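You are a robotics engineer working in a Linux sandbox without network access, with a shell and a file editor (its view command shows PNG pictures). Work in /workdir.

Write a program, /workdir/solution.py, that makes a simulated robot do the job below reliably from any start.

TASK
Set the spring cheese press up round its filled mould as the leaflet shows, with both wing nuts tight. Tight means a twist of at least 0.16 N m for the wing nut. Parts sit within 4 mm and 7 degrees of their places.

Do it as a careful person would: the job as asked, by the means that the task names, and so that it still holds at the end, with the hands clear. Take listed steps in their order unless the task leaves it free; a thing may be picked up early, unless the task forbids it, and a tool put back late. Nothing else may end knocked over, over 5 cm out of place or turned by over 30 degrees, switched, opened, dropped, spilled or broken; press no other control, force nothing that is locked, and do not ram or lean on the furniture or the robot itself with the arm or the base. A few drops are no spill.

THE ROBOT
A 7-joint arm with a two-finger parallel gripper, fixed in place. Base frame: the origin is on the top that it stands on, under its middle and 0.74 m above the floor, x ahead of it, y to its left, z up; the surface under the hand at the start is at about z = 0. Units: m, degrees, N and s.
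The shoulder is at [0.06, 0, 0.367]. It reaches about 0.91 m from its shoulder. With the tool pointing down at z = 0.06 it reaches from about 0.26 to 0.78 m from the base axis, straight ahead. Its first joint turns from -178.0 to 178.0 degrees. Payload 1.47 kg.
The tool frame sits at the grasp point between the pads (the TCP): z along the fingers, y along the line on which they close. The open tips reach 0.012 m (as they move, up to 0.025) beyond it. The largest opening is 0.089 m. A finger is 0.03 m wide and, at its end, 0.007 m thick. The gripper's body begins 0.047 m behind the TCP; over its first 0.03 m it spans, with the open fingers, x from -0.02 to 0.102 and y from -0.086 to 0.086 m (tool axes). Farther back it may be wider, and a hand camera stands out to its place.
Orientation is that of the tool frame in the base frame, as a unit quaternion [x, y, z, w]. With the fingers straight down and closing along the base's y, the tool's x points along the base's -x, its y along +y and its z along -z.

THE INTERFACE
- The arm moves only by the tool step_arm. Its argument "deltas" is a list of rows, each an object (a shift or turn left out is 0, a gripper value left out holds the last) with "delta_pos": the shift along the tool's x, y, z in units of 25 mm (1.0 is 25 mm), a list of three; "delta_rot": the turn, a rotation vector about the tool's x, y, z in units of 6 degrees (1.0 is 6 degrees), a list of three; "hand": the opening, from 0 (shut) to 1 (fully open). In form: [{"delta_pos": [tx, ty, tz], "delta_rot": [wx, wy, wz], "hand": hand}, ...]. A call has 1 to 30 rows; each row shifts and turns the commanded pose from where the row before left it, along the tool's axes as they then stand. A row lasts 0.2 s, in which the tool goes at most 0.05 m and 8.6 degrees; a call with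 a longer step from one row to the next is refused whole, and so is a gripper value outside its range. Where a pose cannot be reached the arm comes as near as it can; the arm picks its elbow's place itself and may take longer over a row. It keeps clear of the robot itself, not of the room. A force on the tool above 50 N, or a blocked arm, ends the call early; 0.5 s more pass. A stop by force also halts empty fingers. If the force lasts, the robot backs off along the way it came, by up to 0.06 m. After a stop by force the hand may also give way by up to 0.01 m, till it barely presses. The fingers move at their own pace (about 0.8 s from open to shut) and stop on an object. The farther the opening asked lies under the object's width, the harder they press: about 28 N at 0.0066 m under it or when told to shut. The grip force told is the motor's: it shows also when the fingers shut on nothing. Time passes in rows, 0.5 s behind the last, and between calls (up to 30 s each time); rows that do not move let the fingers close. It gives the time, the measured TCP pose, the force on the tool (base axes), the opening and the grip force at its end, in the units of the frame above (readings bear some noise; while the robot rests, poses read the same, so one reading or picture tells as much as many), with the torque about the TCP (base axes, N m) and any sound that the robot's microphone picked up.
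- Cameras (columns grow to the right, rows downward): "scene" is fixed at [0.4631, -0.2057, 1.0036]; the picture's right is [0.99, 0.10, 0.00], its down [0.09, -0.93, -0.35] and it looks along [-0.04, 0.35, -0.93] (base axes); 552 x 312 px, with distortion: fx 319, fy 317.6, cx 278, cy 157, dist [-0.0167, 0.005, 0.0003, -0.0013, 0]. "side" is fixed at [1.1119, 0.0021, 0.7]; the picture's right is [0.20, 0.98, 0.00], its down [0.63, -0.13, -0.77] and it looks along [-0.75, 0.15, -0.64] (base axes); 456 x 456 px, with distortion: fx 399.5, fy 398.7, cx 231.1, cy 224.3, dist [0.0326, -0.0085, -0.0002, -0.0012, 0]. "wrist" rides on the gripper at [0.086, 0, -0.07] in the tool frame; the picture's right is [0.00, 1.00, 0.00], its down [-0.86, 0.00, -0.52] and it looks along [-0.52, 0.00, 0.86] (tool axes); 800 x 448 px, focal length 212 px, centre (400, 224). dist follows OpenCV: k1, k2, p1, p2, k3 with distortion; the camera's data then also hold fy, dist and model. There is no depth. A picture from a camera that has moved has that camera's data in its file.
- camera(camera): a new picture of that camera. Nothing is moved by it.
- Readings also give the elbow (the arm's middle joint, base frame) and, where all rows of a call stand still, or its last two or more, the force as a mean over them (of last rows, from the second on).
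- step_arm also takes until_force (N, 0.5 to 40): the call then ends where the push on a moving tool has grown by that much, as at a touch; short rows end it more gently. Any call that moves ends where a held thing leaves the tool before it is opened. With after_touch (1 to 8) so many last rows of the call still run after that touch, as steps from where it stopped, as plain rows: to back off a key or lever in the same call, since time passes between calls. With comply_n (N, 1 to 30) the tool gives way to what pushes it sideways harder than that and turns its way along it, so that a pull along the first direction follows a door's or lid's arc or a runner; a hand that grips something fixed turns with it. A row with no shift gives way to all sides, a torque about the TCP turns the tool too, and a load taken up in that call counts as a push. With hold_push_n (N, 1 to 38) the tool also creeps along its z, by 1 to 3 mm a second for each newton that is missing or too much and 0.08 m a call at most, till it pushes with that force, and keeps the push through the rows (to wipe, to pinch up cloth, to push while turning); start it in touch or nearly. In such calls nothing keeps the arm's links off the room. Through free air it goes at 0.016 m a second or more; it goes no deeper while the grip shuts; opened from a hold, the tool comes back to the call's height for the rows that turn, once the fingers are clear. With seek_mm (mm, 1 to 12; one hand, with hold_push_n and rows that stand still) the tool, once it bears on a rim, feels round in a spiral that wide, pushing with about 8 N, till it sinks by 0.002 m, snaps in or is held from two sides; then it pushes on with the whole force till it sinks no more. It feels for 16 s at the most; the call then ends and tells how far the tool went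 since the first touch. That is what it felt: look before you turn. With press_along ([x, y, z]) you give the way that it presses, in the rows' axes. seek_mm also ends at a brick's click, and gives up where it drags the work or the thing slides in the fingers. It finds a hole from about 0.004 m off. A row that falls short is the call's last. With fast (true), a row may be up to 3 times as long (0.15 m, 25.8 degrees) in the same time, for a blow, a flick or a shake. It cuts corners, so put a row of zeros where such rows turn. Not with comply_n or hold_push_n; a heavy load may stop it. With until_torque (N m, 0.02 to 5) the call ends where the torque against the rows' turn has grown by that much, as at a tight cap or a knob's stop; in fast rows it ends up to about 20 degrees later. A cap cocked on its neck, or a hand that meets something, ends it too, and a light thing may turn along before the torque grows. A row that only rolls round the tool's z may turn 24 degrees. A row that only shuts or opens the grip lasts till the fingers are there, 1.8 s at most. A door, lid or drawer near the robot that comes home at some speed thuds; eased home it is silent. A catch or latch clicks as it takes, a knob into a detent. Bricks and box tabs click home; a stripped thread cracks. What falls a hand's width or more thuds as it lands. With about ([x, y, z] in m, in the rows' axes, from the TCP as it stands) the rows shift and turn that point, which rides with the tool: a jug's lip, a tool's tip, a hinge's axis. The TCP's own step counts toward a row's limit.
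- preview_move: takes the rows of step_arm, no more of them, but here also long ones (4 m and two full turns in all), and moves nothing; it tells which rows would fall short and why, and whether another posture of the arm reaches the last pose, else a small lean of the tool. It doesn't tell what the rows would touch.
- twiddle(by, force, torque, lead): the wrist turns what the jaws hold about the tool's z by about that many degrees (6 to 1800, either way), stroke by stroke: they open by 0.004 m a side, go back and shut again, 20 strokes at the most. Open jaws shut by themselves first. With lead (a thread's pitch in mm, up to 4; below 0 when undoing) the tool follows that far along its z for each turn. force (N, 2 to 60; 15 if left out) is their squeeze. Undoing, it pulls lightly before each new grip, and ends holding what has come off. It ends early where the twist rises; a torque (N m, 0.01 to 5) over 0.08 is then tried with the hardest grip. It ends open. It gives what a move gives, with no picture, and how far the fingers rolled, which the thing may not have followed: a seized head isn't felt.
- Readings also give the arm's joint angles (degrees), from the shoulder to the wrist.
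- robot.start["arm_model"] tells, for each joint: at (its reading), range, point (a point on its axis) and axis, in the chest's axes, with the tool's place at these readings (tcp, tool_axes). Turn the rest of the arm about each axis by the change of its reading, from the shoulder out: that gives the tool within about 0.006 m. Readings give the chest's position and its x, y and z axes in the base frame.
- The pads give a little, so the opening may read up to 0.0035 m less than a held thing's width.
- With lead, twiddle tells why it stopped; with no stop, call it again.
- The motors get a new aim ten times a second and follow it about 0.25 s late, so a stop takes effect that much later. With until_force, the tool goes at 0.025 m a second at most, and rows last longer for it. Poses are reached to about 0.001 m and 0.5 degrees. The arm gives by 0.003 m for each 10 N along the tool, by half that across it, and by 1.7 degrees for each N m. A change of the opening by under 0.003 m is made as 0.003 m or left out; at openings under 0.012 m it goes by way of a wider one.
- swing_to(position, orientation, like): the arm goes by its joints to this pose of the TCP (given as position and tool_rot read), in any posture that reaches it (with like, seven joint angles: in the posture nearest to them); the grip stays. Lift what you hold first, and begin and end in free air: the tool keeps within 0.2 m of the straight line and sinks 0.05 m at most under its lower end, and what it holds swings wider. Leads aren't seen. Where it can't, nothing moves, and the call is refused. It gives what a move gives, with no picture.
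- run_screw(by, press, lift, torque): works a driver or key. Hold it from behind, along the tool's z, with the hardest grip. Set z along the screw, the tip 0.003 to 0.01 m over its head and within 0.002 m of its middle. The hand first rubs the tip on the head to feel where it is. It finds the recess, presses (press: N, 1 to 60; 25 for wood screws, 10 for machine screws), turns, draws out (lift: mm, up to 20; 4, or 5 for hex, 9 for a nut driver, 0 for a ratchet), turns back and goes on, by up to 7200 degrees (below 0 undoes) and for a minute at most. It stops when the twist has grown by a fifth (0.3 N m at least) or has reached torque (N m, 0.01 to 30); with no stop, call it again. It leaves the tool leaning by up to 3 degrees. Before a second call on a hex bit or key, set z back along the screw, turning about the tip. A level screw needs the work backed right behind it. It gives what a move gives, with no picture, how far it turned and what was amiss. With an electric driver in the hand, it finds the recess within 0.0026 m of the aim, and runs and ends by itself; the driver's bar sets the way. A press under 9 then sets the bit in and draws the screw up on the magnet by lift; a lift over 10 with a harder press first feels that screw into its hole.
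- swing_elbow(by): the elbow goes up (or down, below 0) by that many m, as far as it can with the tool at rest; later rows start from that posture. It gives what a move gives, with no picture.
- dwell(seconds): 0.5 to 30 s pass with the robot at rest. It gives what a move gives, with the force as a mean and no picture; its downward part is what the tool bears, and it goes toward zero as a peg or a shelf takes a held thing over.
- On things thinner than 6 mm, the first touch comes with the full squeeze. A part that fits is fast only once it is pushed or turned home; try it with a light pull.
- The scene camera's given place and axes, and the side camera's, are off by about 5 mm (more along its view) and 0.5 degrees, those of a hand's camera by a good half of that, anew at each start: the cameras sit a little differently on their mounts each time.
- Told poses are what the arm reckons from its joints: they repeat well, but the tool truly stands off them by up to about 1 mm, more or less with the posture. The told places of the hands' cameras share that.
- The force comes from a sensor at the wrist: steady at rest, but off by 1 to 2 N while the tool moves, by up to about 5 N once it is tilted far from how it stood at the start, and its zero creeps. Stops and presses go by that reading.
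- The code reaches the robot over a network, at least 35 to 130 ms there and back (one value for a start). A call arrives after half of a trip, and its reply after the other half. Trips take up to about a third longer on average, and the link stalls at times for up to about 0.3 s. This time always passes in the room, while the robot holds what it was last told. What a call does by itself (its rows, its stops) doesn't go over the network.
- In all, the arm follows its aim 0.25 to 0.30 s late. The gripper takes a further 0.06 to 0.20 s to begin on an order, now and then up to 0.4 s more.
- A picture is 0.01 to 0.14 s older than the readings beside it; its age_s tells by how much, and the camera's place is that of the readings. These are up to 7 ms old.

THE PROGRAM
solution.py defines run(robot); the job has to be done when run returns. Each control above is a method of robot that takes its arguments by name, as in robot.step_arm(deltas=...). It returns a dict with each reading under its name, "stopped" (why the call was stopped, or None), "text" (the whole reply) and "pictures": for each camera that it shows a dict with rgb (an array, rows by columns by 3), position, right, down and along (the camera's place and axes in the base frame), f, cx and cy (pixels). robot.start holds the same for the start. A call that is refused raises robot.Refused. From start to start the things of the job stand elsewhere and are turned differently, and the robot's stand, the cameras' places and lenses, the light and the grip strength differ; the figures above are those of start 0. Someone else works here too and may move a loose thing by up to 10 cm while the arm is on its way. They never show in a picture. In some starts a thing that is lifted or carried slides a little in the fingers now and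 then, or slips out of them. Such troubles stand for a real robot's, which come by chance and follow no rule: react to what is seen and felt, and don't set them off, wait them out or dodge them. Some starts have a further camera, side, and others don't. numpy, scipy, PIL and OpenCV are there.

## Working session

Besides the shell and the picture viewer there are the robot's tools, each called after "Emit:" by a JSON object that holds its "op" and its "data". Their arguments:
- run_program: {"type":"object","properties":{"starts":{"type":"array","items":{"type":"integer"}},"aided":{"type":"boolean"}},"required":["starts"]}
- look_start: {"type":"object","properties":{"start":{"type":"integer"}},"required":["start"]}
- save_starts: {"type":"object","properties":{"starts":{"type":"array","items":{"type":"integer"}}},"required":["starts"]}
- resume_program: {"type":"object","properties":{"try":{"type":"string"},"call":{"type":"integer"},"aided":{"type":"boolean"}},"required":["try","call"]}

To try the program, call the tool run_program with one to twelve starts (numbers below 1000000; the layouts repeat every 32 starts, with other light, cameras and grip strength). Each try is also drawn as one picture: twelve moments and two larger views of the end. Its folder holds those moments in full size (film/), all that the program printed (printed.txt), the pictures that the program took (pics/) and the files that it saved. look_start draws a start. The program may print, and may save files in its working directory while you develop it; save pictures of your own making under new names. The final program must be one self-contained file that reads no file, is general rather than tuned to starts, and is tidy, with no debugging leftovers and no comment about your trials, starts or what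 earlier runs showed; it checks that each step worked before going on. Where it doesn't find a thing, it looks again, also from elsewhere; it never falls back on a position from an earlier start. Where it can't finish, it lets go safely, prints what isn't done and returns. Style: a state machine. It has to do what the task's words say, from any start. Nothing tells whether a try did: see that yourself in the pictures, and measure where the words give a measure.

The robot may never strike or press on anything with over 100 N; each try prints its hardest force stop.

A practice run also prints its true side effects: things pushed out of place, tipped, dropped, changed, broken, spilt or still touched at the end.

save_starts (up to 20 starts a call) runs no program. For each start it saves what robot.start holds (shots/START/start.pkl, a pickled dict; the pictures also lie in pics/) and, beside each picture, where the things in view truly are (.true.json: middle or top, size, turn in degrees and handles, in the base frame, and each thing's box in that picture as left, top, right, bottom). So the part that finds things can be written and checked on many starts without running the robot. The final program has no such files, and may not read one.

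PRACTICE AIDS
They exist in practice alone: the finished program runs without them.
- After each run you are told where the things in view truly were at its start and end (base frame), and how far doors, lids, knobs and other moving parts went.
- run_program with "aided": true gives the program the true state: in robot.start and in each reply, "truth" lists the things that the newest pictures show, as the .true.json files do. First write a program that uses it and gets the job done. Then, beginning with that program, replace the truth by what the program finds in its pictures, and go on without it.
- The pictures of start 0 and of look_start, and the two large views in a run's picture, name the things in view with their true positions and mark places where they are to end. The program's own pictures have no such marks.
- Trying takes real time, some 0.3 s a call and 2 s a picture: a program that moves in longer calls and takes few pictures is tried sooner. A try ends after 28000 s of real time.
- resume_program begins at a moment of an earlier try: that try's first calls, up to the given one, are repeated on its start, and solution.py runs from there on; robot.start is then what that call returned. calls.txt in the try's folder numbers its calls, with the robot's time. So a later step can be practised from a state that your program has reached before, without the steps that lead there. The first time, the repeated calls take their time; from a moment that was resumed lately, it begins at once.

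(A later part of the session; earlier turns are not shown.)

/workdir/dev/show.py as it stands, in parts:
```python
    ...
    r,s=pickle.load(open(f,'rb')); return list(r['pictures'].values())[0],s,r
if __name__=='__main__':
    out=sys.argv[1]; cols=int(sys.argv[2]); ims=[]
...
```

```bash
cd /workdir; grep -n -E "STATE|SETBACK|HAND" runs/015_start6/log.txt | tail -42 | cut -c1-200; n=$(grep -n SETBACK runs/015_start6/log.txt | head -1 | cut -d: -f1); sed -n "$((n-22)),$((n+3))p" runs/015_start6/log.txt | cut -c1-230; n=$(grep -n SETBACK runs/015_start6/log.txt | tail -1 | cut -d: -f1); sed -n "$((n-8)),$((n+3))p" runs/015_start6/log.txt | cut -c1-290
```

```text
320:STATE check_fit collar
323:STATE choose collar
324:STATE plan collar
325:STATE pick collar
341:  HAND collar [-0.2  1.4  0.9] yaw 0 tilt 0 0
342:STATE carry collar
347:STATE fit collar
351:  HAND collar [-0.6 -0.5  0.2] yaw 0 tilt 0 0
356:  HAND collar [-0.1  0.1  0.4] yaw 0 tilt 0 0
365:STATE check_fit collar
368:STATE choose collar
369:STATE plan wing nut
370:STATE pick wing nut
386:  HAND wing nut [ 0.3 -0.3 -0.3] yaw 0 tilt 90 90
387:STATE stand_up wing nut
392:  HAND wing nut [1.2 0.5 0.5] yaw 0 tilt 25 25
399:STATE plan wing nut
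400:STATE pick wing nut
414:  HAND wing nut [0.8 0.5 0.4] yaw 0 tilt 0 0
415:STATE carry wing nut
419:STATE fit wing nut
423:  HAND wing nut [-1.3  0.5  0. ] yaw 0 tilt 0 0
428:  HAND wing nut [-0.9  0.5  0.6] yaw 0 tilt 0 0
433:STATE start_thread wing nut
437:STATE check_fit wing nut
440:STATE choose wing nut
441:STATE plan wing nut
442:STATE pick wing nut
458:  HAND wing nut [ 0.3 -0.2 -0.2] yaw 0 tilt 91 90
459:STATE relocate wing nut
462:  HAND wing nut [0.1 1.2 0.1] yaw 0 tilt 90 90
469:STATE plan wing nut
470:STATE pick wing nut
482:SETBACK the wing nut is not in the hand
483:STATE recover wing nut
500:STATE choose wing nut
501:STATE plan wing nut
502:STATE pick wing nut
518:  HAND wing nut [ 0.2 -1.  -0.2] yaw 0 tilt 90 90
519:STATE stand_up wing nut
523:SETBACK the hand did not get there
524:STATE recover wing nut
  361.4 swing p [ 0.291  -0.3855  0.1256] e [ 0.2 -0.2  0.1] [-0.2 -0.1  0. ] F [-0.5  0.7  0.3] T [-0.09 -0.08  0.01] w 0.02 [-58  17  -1 133   0  30   2]   
  PIC 99 hand wing nut
  HAND wing nut [0.1 1.2 0.1] yaw 0 tilt 90 90
  362.9 follow p [ 0.2907 -0.3858  0.0334] e [-0.1 -0.5 -0.1] [-0.2 -0.1 -0. ] F [-0.6  0.8  0.5] T [-0.11 -0.09  0.01] w 0.02 [-58  32  -1 131   1  17   1]   
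  365.8 follow p [ 0.2904 -0.3858  0.0257] e [0. 0. 0.] [0. 0. 0.] F [-0.6  0.6  0.8] T [-0.07 -0.1   0.01] w 0.02 [-58  34  -1 131   1  16   1] stopped in row 10: the force on the tool changed by as much as was ask  [('until_forc
  367.0 set_jaws p [ 0.2903 -0.3858  0.0256] e [-0.1  0.  -0.1] [0. 0. 0.] F [-0.6  0.6  0.4] T [-0.09 -0.1   0.02] w 0.0328 [-58  34  -1 131   1  16   1]   
  368.5 follow p [ 0.2909 -0.3853  0.1258] e [0.5 0.5 0.1] [0. 0. 0.] F [-0.6  0.7  0.4] T [-0.1 -0.1  0. ] w 0.0328 [-57  17  -2 133   1  30   2]   
  PIC 100 find wing nut
  TRUE wing nut ([0.289, -0.385, 0.008], -61.0, 90) []
STATE plan wing nut
STATE pick wing nut
  369.8 set_jaws p [ 0.2909 -0.3854  0.1255] e [ 0.5  0.4 -0.2] [0. 0. 0.] F [-0.6  0.7  0.4] T [-0.11 -0.1   0.01] w 0.0557 [-57  17  -2 133   1  30   2]   
  372.4 swing p [ 0.2766 -0.3928  0.1244] e [ 0.3 -0.8 -0.1] [-0.2 -0.1 -0.2] F [-0.6  0.8  0.4] T [-0.11 -0.1   0.01] w 0.0557 [-59  17  -2 134   1  29  89]   
  PIC 101 find wing nut
  TRUE wing nut ([0.289, -0.385, 0.008], -61.0, 90) []
  375.9 follow p [ 0.2764 -0.3924  0.0546] e [ 0.1 -0.4  0.1] [-0.1 -0.  -0. ] F [-0.7  0.7  0.4] T [-0.1  -0.1   0.01] w 0.0557 [-59  29  -2 132   2  19  88]   [('until_force', 8)]
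  PIC 102 find wing nut
  TRUE wing nut ([0.289, -0.385, 0.008], -61.0, 90) []
  377.9 follow p [ 0.2759 -0.3921  0.0248] e [-0.4 -0.1  0.3] [-0.1 -0.  -0. ] F [-0.7  0.8  0.6] T [-0.1  -0.12  0.01] w 0.0557 [-59  34  -2 131   3  15  88]   [('until_force', 8)]
  PIC 103 find wing nut
  TRUE wing nut ([0.289, -0.385, 0.008], -61.0, 90) []
  380.7 set_jaws p [ 0.2775 -0.3956  0.0294] e [ 1.2 -3.6  4.9] [-0.1 -0.4 -0. ] F [-0.6  0.2  8.6] T [ 0.08 -0.11  0.  ] w 0.0317 [-60  33  -1 131   3  16  87]   
SETBACK the wing nut is not in the hand
STATE recover wing nut
  381.7 follow p [ 0.2752 -0.3913  0.085 ] e [0. 0. 0.] [0. 0. 0.] F [-0.8  0.9 -0.1] T [-0.11 -0.12  0.01] w 0.0301 [-58  23  -3 134   3  23  87] stopped in row 3: the held thing left the tool; the commanded pose is   
  PIC 104 survey
  416.0 set_jaws p [ 0.2726 -0.3846  0.0246] e [-0.2  0.3  0.1] [ 0.  -0.2  0.2] F [-0.6  1.   1. ] T [-0.11 -0.08  0.01] w 0.0413 [-59  33  -1 133   4  14  92]   
  417.1 follow p [ 0.2724 -0.3846  0.0494] e [-0.4  0.3 -0.1] [-0.1 -0.2  0.2] F [-0.7  0.6  0.3] T [-0.07 -0.11  0.  ] w 0.0413 [-58  29  -2 134   4  18  92]   
  PIC 114 hand wing nut
  HAND wing nut [ 0.2 -1.  -0.2] yaw 0 tilt 90 90
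STATE stand_up wing nut
  419.7 follow p [ 0.2725 -0.3842  0.1396] e [-0.3  0.7 -0.5] [ 0.  -0.2  0.2] F [-0.1  0.5  0. ] T [-0.05 -0.02  0.01] w 0.0413 [-59  14  -2 135   1  31  94]   
  423.3 swing p [ 0.4157 -0.4175  0.1395] e [-0.3  0.5 -0.5] [-0.  -0.3 -0.1] F [-0.4  0.2  0.1] T [0.02 0.   0.01] w 0.0387 [-60  48   0 136 -24 -69  -2]   
  423.9 follow p [ 0.4156 -0.4176  0.1376] e [0. 0. 0.] [0. 0. 0.] F [-0.5  0.   0.2] T [0.03 0.   0.03] w 0.0301 [-60  49   0 136 -24 -69  -2] stopped in row 1: the held thing left the tool; the commanded pose is   
SETBACK the hand did not get there
STATE recover wing nut
```

```bash
cd /workdir; grep -E "STROKE|SNUG|TRUE wing" runs/015_start4/log.txt | cut -c1-130 | tail -75; grep -h HAND runs/015_start*/log.txt | awk '{print}' | cut -c1-90 | awk -F'[][]' '{split($2,a," "); if (a[1]^2+a[2]^2+a[3]^2>1.5) print}' | head -40
```

```text
  TRUE wing nut ([0.506, 0.213, 0.198], 157.0, 0) [('s base', [0.419, 0.202, 0.096], 7.0, 0), ('llower', [0.419, 0.202, 0.103], 12
STROKE 1 [-0.01  0.02  0.05] [1.  0.6 0.1] 0.016 False 180
STROKE 1 [-0.01  0.04  0.03] [0.7 0.2 0.2] 0.016 False 180
STROKE 1 [-0.02  0.03  0.03] [0.  0.3 0.1] 0.016 False 180
STROKE 1 [-0.02  0.04  0.01] [0.7 0.6 0.3] 0.016 False 180
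STROKE 1 [0.   0.03 0.02] [0.3 0.3 0.2] 0.016 False 180
STROKE 1 [-0.01  0.07  0.03] [0.9 0.1 0.2] 0.016 False 180
STROKE 1 [ 0.   -0.01  0.02] [ 0.2 -0.1  0.1] 0.016 False 180
  TRUE wing nut ([0.506, 0.213, 0.194], -23.0, 0) [('s base', [0.419, 0.202, 0.096], 7.0, 0), ('llower', [0.419, 0.202, 0.103], 12
  TRUE wing nut ([0.331, 0.191, 0.198], 158.0, 0) [('s base', [0.419, 0.202, 0.096], 7.0, 0), ('llower', [0.419, 0.202, 0.103], 12
STROKE -1 [0.01 0.06 0.04] [1.2 0.3 0.3] 0.016 False 180
STROKE -1 [0.01 0.06 0.02] [0.6 0.5 0.1] 0.016 False 180
STROKE -1 [-0.01  0.03  0.01] [0.9 0.  0.2] 0.016 False 180
STROKE -1 [0.01 0.03 0.02] [0.7 0.3 0.3] 0.016 False 180
STROKE -1 [-0.01  0.02  0.03] [0.6 0.7 0.3] 0.016 False 180
STROKE -1 [-0.02  0.02  0.03] [ 0.8  0.  -0.1] 0.016 False 180
STROKE -1 [0.03 0.05 0.02] [0.6 0.1 0. ] 0.016 False 180
  TRUE wing nut ([0.331, 0.191, 0.194], -22.0, 0) [('s base', [0.419, 0.202, 0.096], 7.0, 0), ('llower', [0.419, 0.203, 0.103], 12
  TRUE wing nut ([0.506, 0.213, 0.194], -24.0, 0) [('s base', [0.419, 0.202, 0.096], 7.0, 0), ('llower', [0.419, 0.203, 0.103], 12
STROKE 1 [0.01 0.05 0.01] [1.  0.3 0.4] 0.016 False 180
STROKE 1 [0.02 0.08 0.  ] [-1.3  0.6  0.4] 0.016 False 180
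STROKE 1 [-0.01  0.03  0.01] [0.6 0.4 0. ] 0.016 False 180
STROKE 1 [-0.03  0.04  0.02] [0.3 0.1 0.1] 0.016 False 180
STROKE 1 [-0.01  0.01 -0.04] [0.  0.  0.3] 0.016 True 38
SNUG [-0.03  0.02  0.16] [ 0.2 -0.2  0.2] 0.016 39.5
SNUG [-0.04  0.07  0.14] [0.4 0.1 0.1] 0.016 41.6
SNUG [-0.03  0.03  0.12] [0.3 0.  0.2] 0.016 43.5
SNUG [-0.03  0.08  0.11] [0.4 0.  0.3] 0.016 45.7
SNUG [0.01 0.02 0.1 ] [ 0.1 -0.2  0.2] 0.016 47.4
SNUG [0.   0.07 0.08] [ 0.5 -0.2  0.2] 0.016 49.5
SNUG [-0.01  0.07  0.06] [0.3 0.  0.1] 0.0157 51.5
SNUG [-0.02  0.06  0.04] [ 0.4 -0.1  0.2] 0.0157 53.6
SNUG [-0.04  0.05  0.04] [0.2 0.3 0.1] 0.0157 55.8
SNUG [-0.02  0.04  0.01] [0.2 0.  0.5] 0.0154 57.8
SNUG [-0.04  0.02  0.  ] [0.1 0.3 0.1] 0.0154 59.6
SNUG [-0.08  0.    0.14] [-0.1 -0.2  0.5] 0.0154 61.7
SNUG [-0.06  0.02  0.18] [ 0.4 -0.2  0.2] 0.0154 63.4
SNUG [-0.02  0.01  0.2 ] [ 0.2 -0.3  0.4] 0.0154 65.5
SNUG [-0.02  0.03  0.24] [ 0.4 -0.2  0.6] 0.0154 67.4
SNUG [-0.02  0.05  0.22] [ 0.3 -0.1  0.3] 0.0154 69.4
SNUG [-0.02  0.03  0.29] [ 0.3 -0.1  0. ] 0.0154 71.3
SNUG [-0.05  0.06  0.29] [0.6 0.2 0. ] 0.0154 73.4
SNUG [-0.02  0.05  0.29] [ 0.5 -0.1 -0.1] 0.0154 75.2
SNUG [0.   0.04 0.3 ] [ 0.3 -0.4  0.2] 0.0154 77.1
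SNUG [-0.01  0.05  0.29] [ 0.5 -0.4  0.2] 0.0154 79.3
SNUG [-0.01  0.03  0.56] [ 0.5 -0.9  0.3] 0.0154 80.6
  TRUE wing nut ([0.506, 0.213, 0.191], -83.0, 0) [('s base', [0.419, 0.202, 0.096], 7.0, 0), ('llower', [0.419, 0.203, 0.103], 12
  TRUE wing nut ([0.331, 0.191, 0.194], -22.0, 0) [('s base', [0.419, 0.202, 0.096], 7.0, 0), ('llower', [0.419, 0.203, 0.103], 12
STROKE -1 [-0.01  0.03  0.05] [0.5 0.6 0.2] 0.016 False 180
STROKE -1 [-0.02  0.07  0.01] [0.8 0.1 0.1] 0.016 False 180
STROKE -1 [-0.02  0.02  0.01] [0.9 0.4 0. ] 0.016 False 180
STROKE -1 [-0.02  0.01  0.01] [0.2 0.  0. ] 0.016 False 180
STROKE -1 [-0.01  0.03 -0.08] [-0.5  0.8  0.2] 0.016 True 41
SNUG [-0.03  0.07  0.1 ] [0.4 0.1 0.4] 0.016 42.3
SNUG [-0.08  0.04  0.08] [0.3 0.5 0.3] 0.016 44.3
SNUG [-0.05  0.07  0.07] [0.5 0.3 0.4] 0.0157 46.4
SNUG [-0.03  0.05  0.04] [0.5 0.2 0.2] 0.0157 48.3
SNUG [-0.04  0.04  0.02] [0.5 0.1 0.2] 0.0157 50.3
SNUG [-0.04  0.06  0.02] [0.5 0.3 0.4] 0.0157 52.6
SNUG [-0.02  0.05  0.01] [0.4 0.1 0.2] 0.0154 54.4
SNUG [-0.04  0.02 -0.01] [0.4 0.5 0.2] 0.0154 56.6
SNUG [-0.05  0.02  0.1 ] [0.5 0.  0.2] 0.0154 58.3
SNUG [-0.03  0.05  0.12] [ 0.7 -0.1  0.3] 0.0154 60.1
SNUG [-0.04  0.04  0.15] [0.5 0.1 0. ] 0.0154 62.1
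SNUG [-0.05  0.05  0.16] [0.4 0.2 0.3] 0.0154 64.0
SNUG [-0.01  0.05  0.16] [0.4 0.2 0.4] 0.0154 66.1
SNUG [-0.02  0.05  0.2 ] [ 0.5 -0.1  0.4] 0.0154 68.1
SNUG [-0.03  0.06  0.23] [0.7 0.  0.2] 0.0154 69.6
SNUG [-0.03  0.    0.26] [ 0.1 -0.8  0.9] 0.0154 71.8
SNUG [-0.01  0.07  0.3 ] [ 0.7 -0.1  0.3] 0.0154 73.9
SNUG [-0.04  0.09  0.29] [0.6 0.2 0.2] 0.0154 76.0
SNUG [-0.05  0.03  0.3 ] [0.7 0.5 0.2] 0.0154 77.8
SNUG [-0.06  0.06  0.3 ] [0.5 0.  0.4] 0.0154 80.1
SNUG [-0.03  0.04  0.59] [ 0.8 -0.7  0.1] 0.0154 81.3
  TRUE wing nut ([0.331, 0.191, 0.191], -83.0, 0) [('s base', [0.419, 0.202, 0.096], 7.0, 0), ('llower', [0.419, 0.203, 0.103], 12
  HAND drip dish [-0.2  1.3  0.4] yaw 0 tilt 0 0
  HAND drip dish [0.1 2.4 1.1] yaw -1 tilt 3 0
  HAND cross bar [ 0.6 -0.1  2.5] yaw 0 tilt 0 0
  HAND cross bar [-0.9  0.7  2.8] yaw 0 tilt 0 0
  HAND drip dish [ 2.2  0.6 -0.8] yaw -3 tilt 0 0
  HAND mould [0.3 1.2 4. ] yaw -3 tilt 2 0
  HAND cross bar [-0.1 -0.4  2. ] yaw 0 tilt 0 0
  HAND spring [ 0.5 -1.1 -0.2] yaw -11 tilt 0 0
  HAND spring [-0.2 -1.2  0.6] yaw -11 tilt 0 0
  HAND wing nut [-0.5  0.1  3.9] yaw 0 tilt 72 90
  HAND drip dish [ 1.3  1.5 -1.5] yaw -1 tilt 0 0
  HAND mould [-0.3  0.8  1.8] yaw -4 tilt 1 0
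  HAND spring [ 0.9  1.2 -0.2] yaw -1 tilt 0 0
  HAND drip dish [-1.   1.7  0.9] yaw 2 tilt 0 0
  HAND cross bar [-0.  -1.7 -0.3] yaw 0 tilt 0 0
  HAND cross bar [ 0.9  2.  -0.5] yaw 0 tilt 0 0
  HAND spring [-1.3  0.2  0.7] yaw 5 tilt 0 0
  HAND collar [-1.2  0.5  0.2] yaw 0 tilt 0 0
  HAND collar [-0.2  1.4  0.9] yaw 0 tilt 0 0
  HAND wing nut [1.2 0.5 0.5] yaw 0 tilt 25 25
  HAND wing nut [-1.3  0.5  0. ] yaw 0 tilt 0 0
```

```bash
cd /workdir; cat dev/vis.py; grep -h -o -E "[a-z ]*(crack|thud|click)[a-z ]*" runs/015_start*/log.txt | sort | uniq -c; cat > dev/sheet.py <<'E'
import sys, pickle, cv2, numpy as np, glob
def load(f):
    d = pickle.load(open(f, "rb")); d["pic"]["rgb"] = cv2.imdecode(d["pic"]["png"], 1)[:, :, ::-1].copy(); return d
def sheet(ims, cols, out="/tmp/sheet.png"):
    h = max(i.shape[0] for i in ims); w = max(i.shape[1] for i in ims)
    ims = [cv2.copyMakeBorder(i, 0, h - i.shape[0] + 2, 0, w - i.shape[1] + 2, cv2.BORDER_CONSTANT) for i in ims]
    while len(ims) % cols: ims.append(np.zeros_like(ims[0]))
    cv2.imwrite(out, np.vstack([np.hstack(ims[i:i + cols]) for i in range(0, len(ims), cols)])[:, :, ::-1])
if __name__ == "__main__":
    run, cols, mode = sys.argv[1], int(sys.argv[2]), sys.argv[3]
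    ims = []
    for n in sys.argv[4:]:
        d = load(f"/workdir/runs/{run}/p{int(n):03d}.pkl"); im = d["pic"]["rgb"]
        if mode == "mid": im = im[60:400, 230:570].copy()
        if mode == "zoom": im = cv2.resize(im[130:350, 290:510], None, fx=2, fy=2, interpolation=cv2.INTER_CUBIC)
        cv2.putText(im, f"{n} {d['tag']}", (4, 14), 0, 0.45, (255, 0, 0), 1); ims.append(im)
    sheet(ims, cols)
E
grep PIC runs/015_start4/log.txt | awk '{printf "%s:%s %s; ", $2,$3,$4}'; python3 dev/sheet.py 015_start4 2 full 2 3 4 5 6 7
```

```text
class View:
    def __init__(s,pic,mount):
        s.rgb=pic['rgb']; s.f=pic['f']; s.c=np.array([pic['cx'],pic['cy']])-0.5
        C=Rot.from_matrix(np.array([pic['right'],pic['down'],pic['along']]).T).as_matrix()
        s.R=C@CAM_R.T; s.p=np.array(pic['position'])-s.R@CAM_P; s.mount=mount
        L=np.log(cv2.GaussianBlur(s.rgb.astype(np.float32),(0,0),0.8)+4)
        s.luma=L.mean(2); w=L[...,0]-0.5*(L[...,1]+L[...,2])
        soft=cv2.GaussianBlur(w,(0,0),1.5)
        h,e=np.histogram(soft[:370][s.luma[:370]>3.7],bins=np.arange(-0.4,0.2,0.01)); h=ndimage.gaussian_filter1d(h.astype(float),1.5)
        pk=[i for i in range(1,len(h)-1) if h[i]>=h[i-1] and h[i]>=h[i+1] and h[i]>0.15*h.max()]
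        s.w0=float(e[pk[0]]+0.005); s.warm=w-s.w0
        s.table=(soft-s.w0<0.1)
    def camera(s,mount=None):
        m=s.mount if mount is None else mount
        return s.p+s.R@(CAM_P+m[:3]),s.R@CAM_R@rot(m[3:])
    def project(s,P,mount=None):
        c,C=s.camera(mount); Q=(np.asarray(P)-c)@C
        return Q[...,:2]/np.maximum(Q[...,2:],1e-3)*s.f+s.c
    def ground(s,uv,z=0,mount=None):
        c,C=s.camera(mount); uv=np.asarray(uv,float)
        d=np.concatenate([(uv-s.c)/s.f,np.ones(uv.shape[:-1]+(1,))],-1)@C.T
        return c+d*((z-c[2])/np.minimum(d[...,2:],-1e-3))
def sample(img,uv,border=0):
    uv=np.asarray(uv,np.float32); sh=uv.shape[:-1]
    if uv.ndim==3: return cv2.remap(img,uv,None,cv2.INTER_LINEAR,borderValue=border)
    return cv2.remap(img,uv.reshape(-1,1,2),None,cv2.INTER_LINEAR,borderValue=border).reshape(sh+img.shape[2:])
def grid(centre,half,cell,z=0):
    t=np.arange(-half,half+cell/2,cell); X,Y=np.meshgrid(centre[0]+t,centre[1]+t)
    return np.dstack([X,Y,np.full_like(X,z)])
def calibrate(views,centre,mount,verbose=False):
    cell=1.5*MM; G=grid(centre,0.5,cell)
    for it in range(2):
        tops=[]
        for v in views:
            uv=v.project(G); ok=sample(cv2.erode(v.table.astype(np.uint8),np.ones((5,5))).astype(np.float32),uv)>0.99
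            c,_=v.camera(); ok&=np.linalg.norm(G-c,axis=2)<1.7*c[2]
            g=sample(v.luma,uv)*ok; m=ok.astype(np.float32)
            blur=lambda sg: cv2.GaussianBlur(g,(0,0),sg)/(cv2.GaussianBlur(m,(0,0),sg)+1e-4)
            band=(blur(1.0)-blur(4))*ok
            tops.append((np.clip(128+127*np.tanh(band*15),0,255).astype(np.uint8),cv2.erode(ok.astype(np.uint8),np.ones((25,25)))))
        pairs=[]
        for i in range(len(views)):
            for j in range(i):
                both=tops[i][1]&tops[j][1]
                pts=cv2.goodFeaturesToTrack(tops[i][0],60,0.02,15,mask=both,blockSize=15)
                if pts is None: continue
                to,st,err=cv2.calcOpticalFlowPyrLK(tops[i][0],tops[j][0],pts,None,winSize=(31,31),maxLevel=1-it)
                keep=st.ravel()>0
                a,b=[np.c_[G[0,0,:2]+x.reshape(-1,2)[keep]*cell,np.zeros(keep.sum())] for x in (pts,to)]
                pairs.append((views[i],views[i].project(a),views[j],views[j].project(b)))
        def res(m):
            return np.concatenate([(v.ground(a,0,m)-w.ground(b,0,m))[:,:2].ravel() for v,a,w,b in pairs]+[m[:3]*0.2,m[3:]*0.1])/MM
        fit=optimize.least_squares(res,mount.copy(),loss='cauchy',f_scale=0.7,x_scale=MM)
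        mount[:]=fit.x
        if verbose: print(' n',len(fit.fun)//2,'med res',np.median(np.abs(fit.fun)).round(2),'in',np.mean(np.abs(fit.fun)<1.5).round(2),(mount[:3]/MM).round(2),np.degrees(mount[3:]).round(3))
def ring(r,z,n=48):
    a=np.linspace(0,2*np.pi,n,endpoint=False); c,s=np.cos(a),np.sin(a)
    return np.c_[r*c,r*s,np.full(n,z)],np.c_[-s,c,0*a]
def seg(a,b,n=20):
    a,b=np.array(a,float),np.array(b,float); t=(np.arange(n)[:,None]+0.5)/n
    return a+(b-a)*t,np.tile((b-a)/np.linalg.norm(b-a),(n,1))

def grads(v):
    if not hasattr(v,'g'):
        f=cv2.GaussianBlur(v.rgb.astype(np.float32),(0,0),0.6); n=cv2.GaussianBlur(f.mean(2),(0,0),6)[...,None]+25
        v.g=[cv2.Sobel(f,cv2.CV_32F,1,0)/(8*n),cv2.Sobel(f,cv2.CV_32F,0,1)/(8*n)]
    return v.g
def bil(img,uv):
    x=np.clip(uv[...,0],0,img.shape[1]-1.001); y=np.clip(uv[...,1],0,img.shape[0]-1.001)
    i=y.astype(int); j=x.astype(int); a=(y-i); b=(x-j)
    if img.ndim==3: a=a[...,None]; b=b[...,None]
    return (img[i,j]*(1-b)+img[i,j+1]*b)*(1-a)+(img[i+1,j]*(1-b)+img[i+1,j+1]*b)*a
def edge_strength(v,P,T):
    uv=v.project(P); t=v.project(P+T*1e-4)-uv; t/=np.linalg.norm(t,axis=-1,keepdims=True)+1e-12
    gx,gy=grads(v)
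    return np.linalg.norm(bil(gx,uv)*t[...,1:]-bil(gy,uv)*t[...,:1],axis=-1)
def cat(*xs): return np.vstack([x[0] for x in xs]),np.vstack([x[1] for x in xs])
def flanks(eye,r,z0,z1,n=20,at=(0,0)):
    e=eye[:2]-at; a=np.arctan2(e[1],e[0]); b=np.arccos(min(1,r/np.hypot(*e)))
    return cat(*[seg((at[0]+r*np.cos(a+k*b),at[1]+r*np.sin(a+k*b),z0),(at[0]+r*np.cos(a+k*b),at[1]+r*np.sin(a+k*b),z1),n) for k in (-1,1)])
def near_arc(eye,r,z,n=48):
    P,T=ring(r,z,n); k=((eye-P)[:,:2]*P[:,:2]).sum(1)>0
    return P[k],T[k]
def maxi(f,x0,step,tries=6):
    rng=np.random.default_rng(0); best=None; n=len(x0)
    for k in range(tries):
        x=np.array(x0,float)+rng.normal(size=n)*step*(k>0)
        r=optimize.minimize(lambda x:-f(x),x,method='Nelder-Mead',options=dict(initial_simplex=x+np.vstack([np.zeros(n),np.eye(n)*step]),xatol=0.02,fatol=1e-5,maxfev=1500))
        if best is None or r.fun<best.fun: best=r
    return best.x.round(2),round(-best.fun,3)
1:survey ; 2:survey ; 3:survey ; 4:survey ; 5:survey ; 6:survey ; 7:survey ; 8:find drip; 9:find drip; 10:find drip; 11:hand drip; 12:find base; 13:hand drip; 14:find base; 15:hand drip; 16:find drip; 17:find mould; 18:find mould; 19:find mould; 20:hand mould; 21:find base; 22:hand mould; 23:find base; 24:hand mould; 25:find mould; 26:find follower; 27:find follower; 28:find follower; 29:hand follower; 30:find base; 31:hand follower; 32:find base; 33:hand follower; 34:find follower; 35:find cross; 36:find cross; 37:find cross; 38:hand cross; 39:find base; 40:hand cross; 41:find base; 42:hand cross; 43:find cross; 44:find spring; 45:find spring; 46:find spring; 47:hand spring; 48:find base; 49:hand spring; 50:find base; 51:hand spring; 52:find spring; 53:find spring; 54:find spring; 55:find spring; 56:hand spring; 57:find base; 58:hand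 spring; 59:find base; 60:hand spring; 61:find spring; 62:find collar; 63:find collar; 64:find collar; 65:hand collar; 66:find base; 67:hand collar; 68:find base; 69:hand collar; 70:find collar; 71:find collar; 72:find collar; 73:find collar; 74:hand collar; 75:find base; 76:hand collar; 77:find base; 78:hand collar; 79:find collar; 80:find wing; 81:find wing; 82:find wing; 83:hand wing; 84:hand wing; 85:find wing; 86:find wing; 87:find wing; 88:find wing; 89:hand wing; 90:find base; 91:hand wing; 92:find base; 93:hand wing; 94:find wing; 95:find wing; 96:find wing; 97:find wing; 98:hand wing; 99:hand wing; 100:find wing; 101:find wing; 102:find wing; 103:find wing; 104:survey ; 105:survey ; 106:survey ; 107:survey ; 108:survey ; 109:survey ; 110:survey ; 111:find wing; 112:find wing; 113:find wing; 114:hand wing; 115:find base; 116:hand wing; 117:find base; 118:hand wing; 119:find wing; 120:find wing; 121:find wing; 122:find wing; 123:find wing; 124:find wing; 125:find wing; 126:find wing; 127:find wing; 
```

View /tmp/sheet.png

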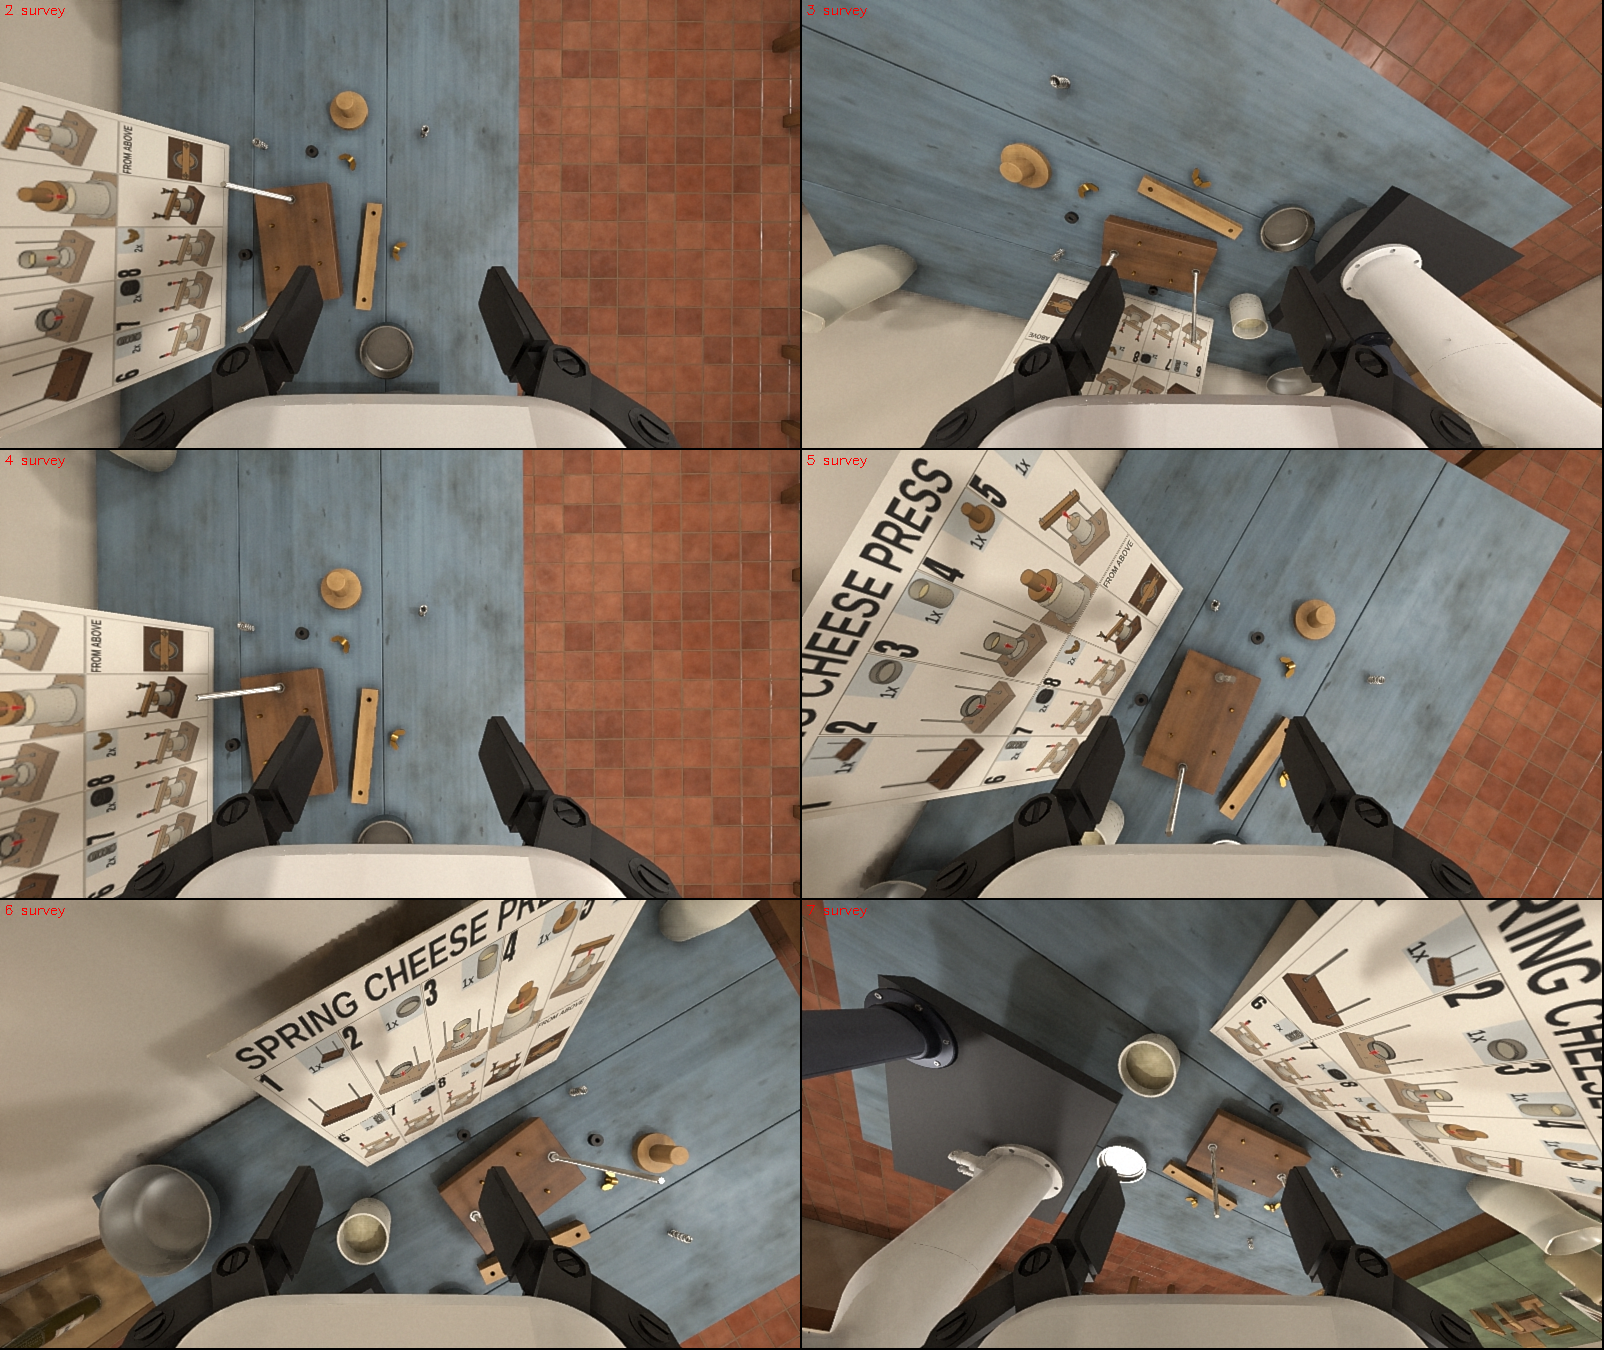

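```bash
cd /workdir; python3 dev/sheet.py 015_start4 5 mid 8 9 11 12 14 16 17 18 20 21 25 27 30 32 34 36 39 41 43 45
```

```text
(no output)
```

View /tmp/sheet.png

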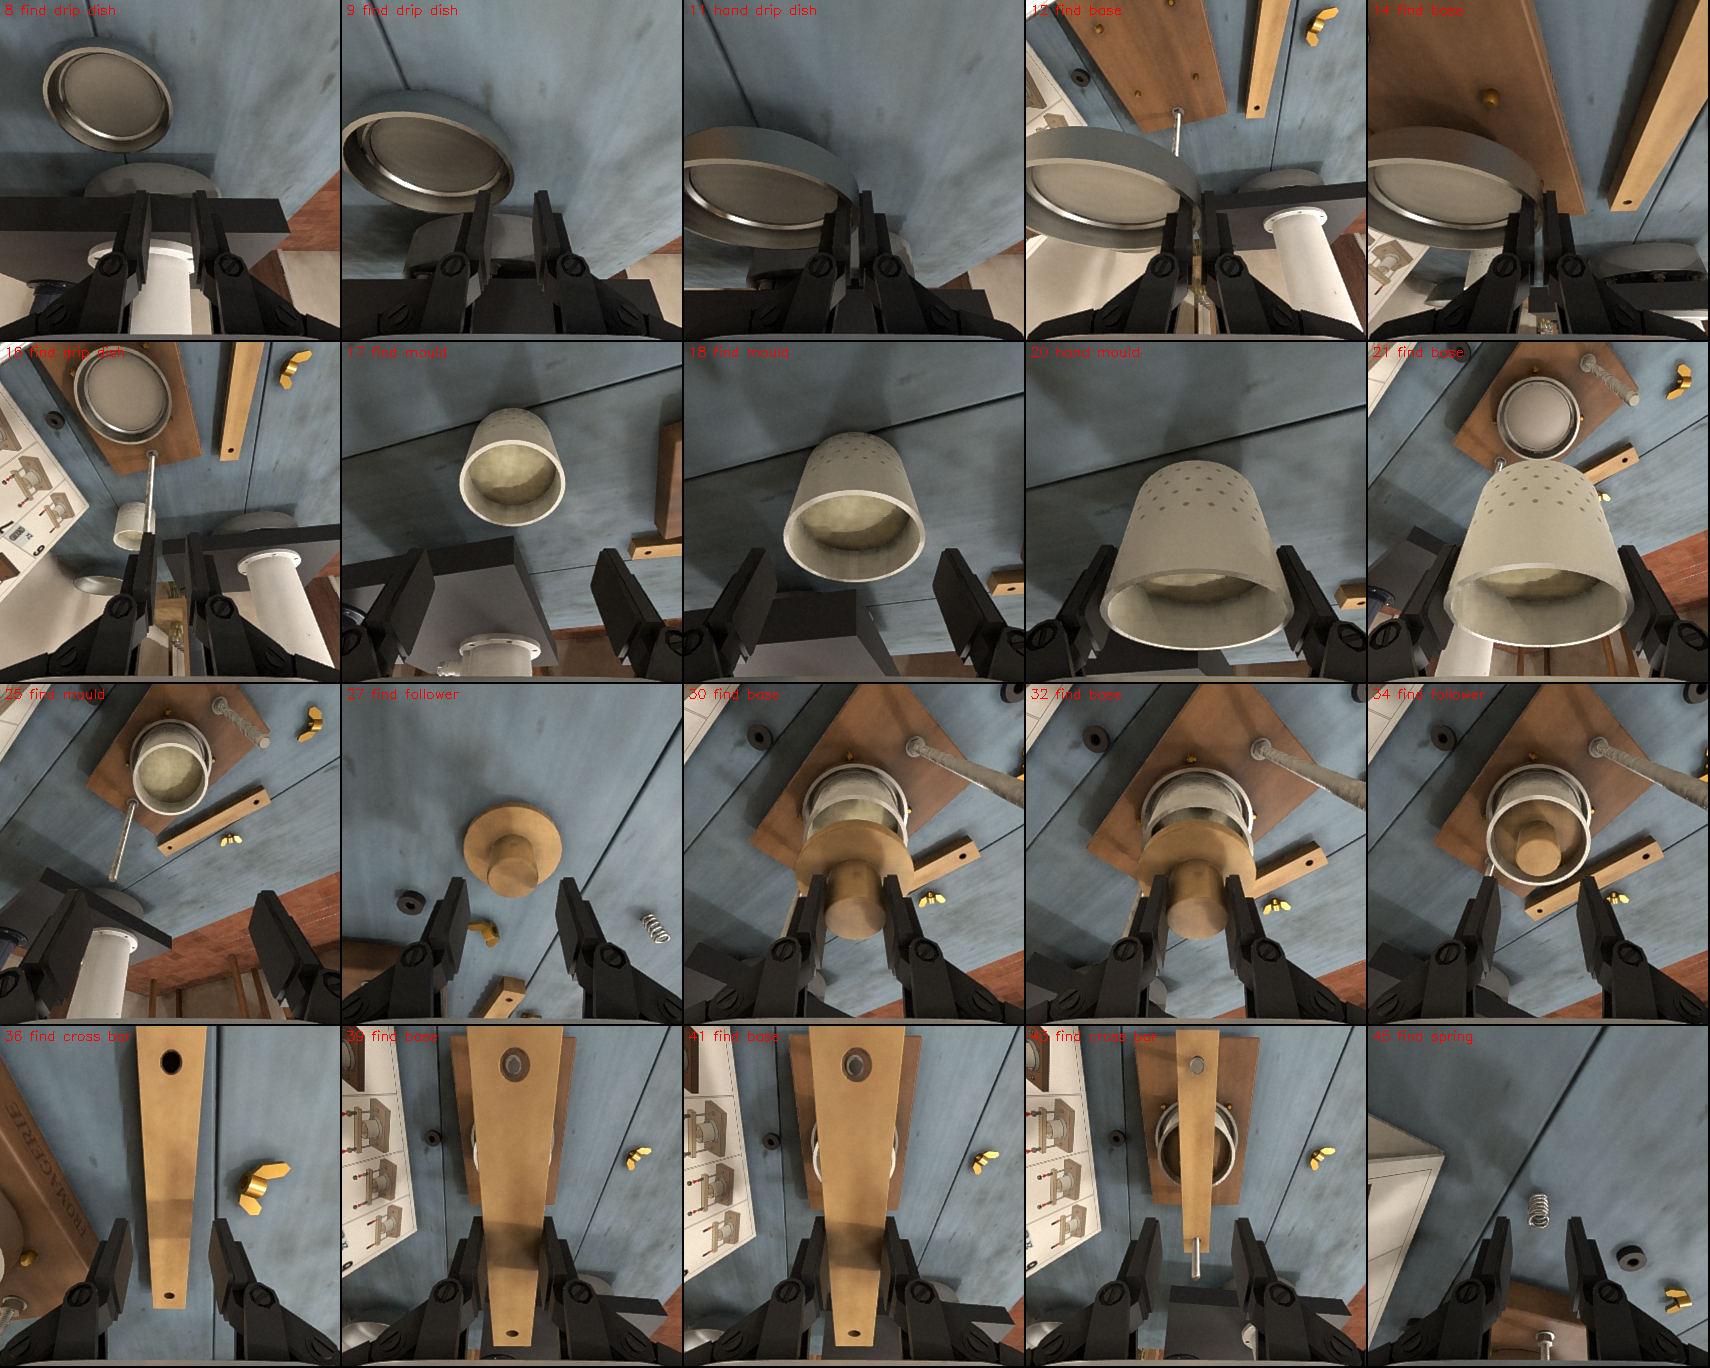

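```bash
cd /workdir; python3 dev/sheet.py 015_start4 4 zoom 47 48 50 52 63 66 68 70 81 84 87 92
```

```text
(no output)
```

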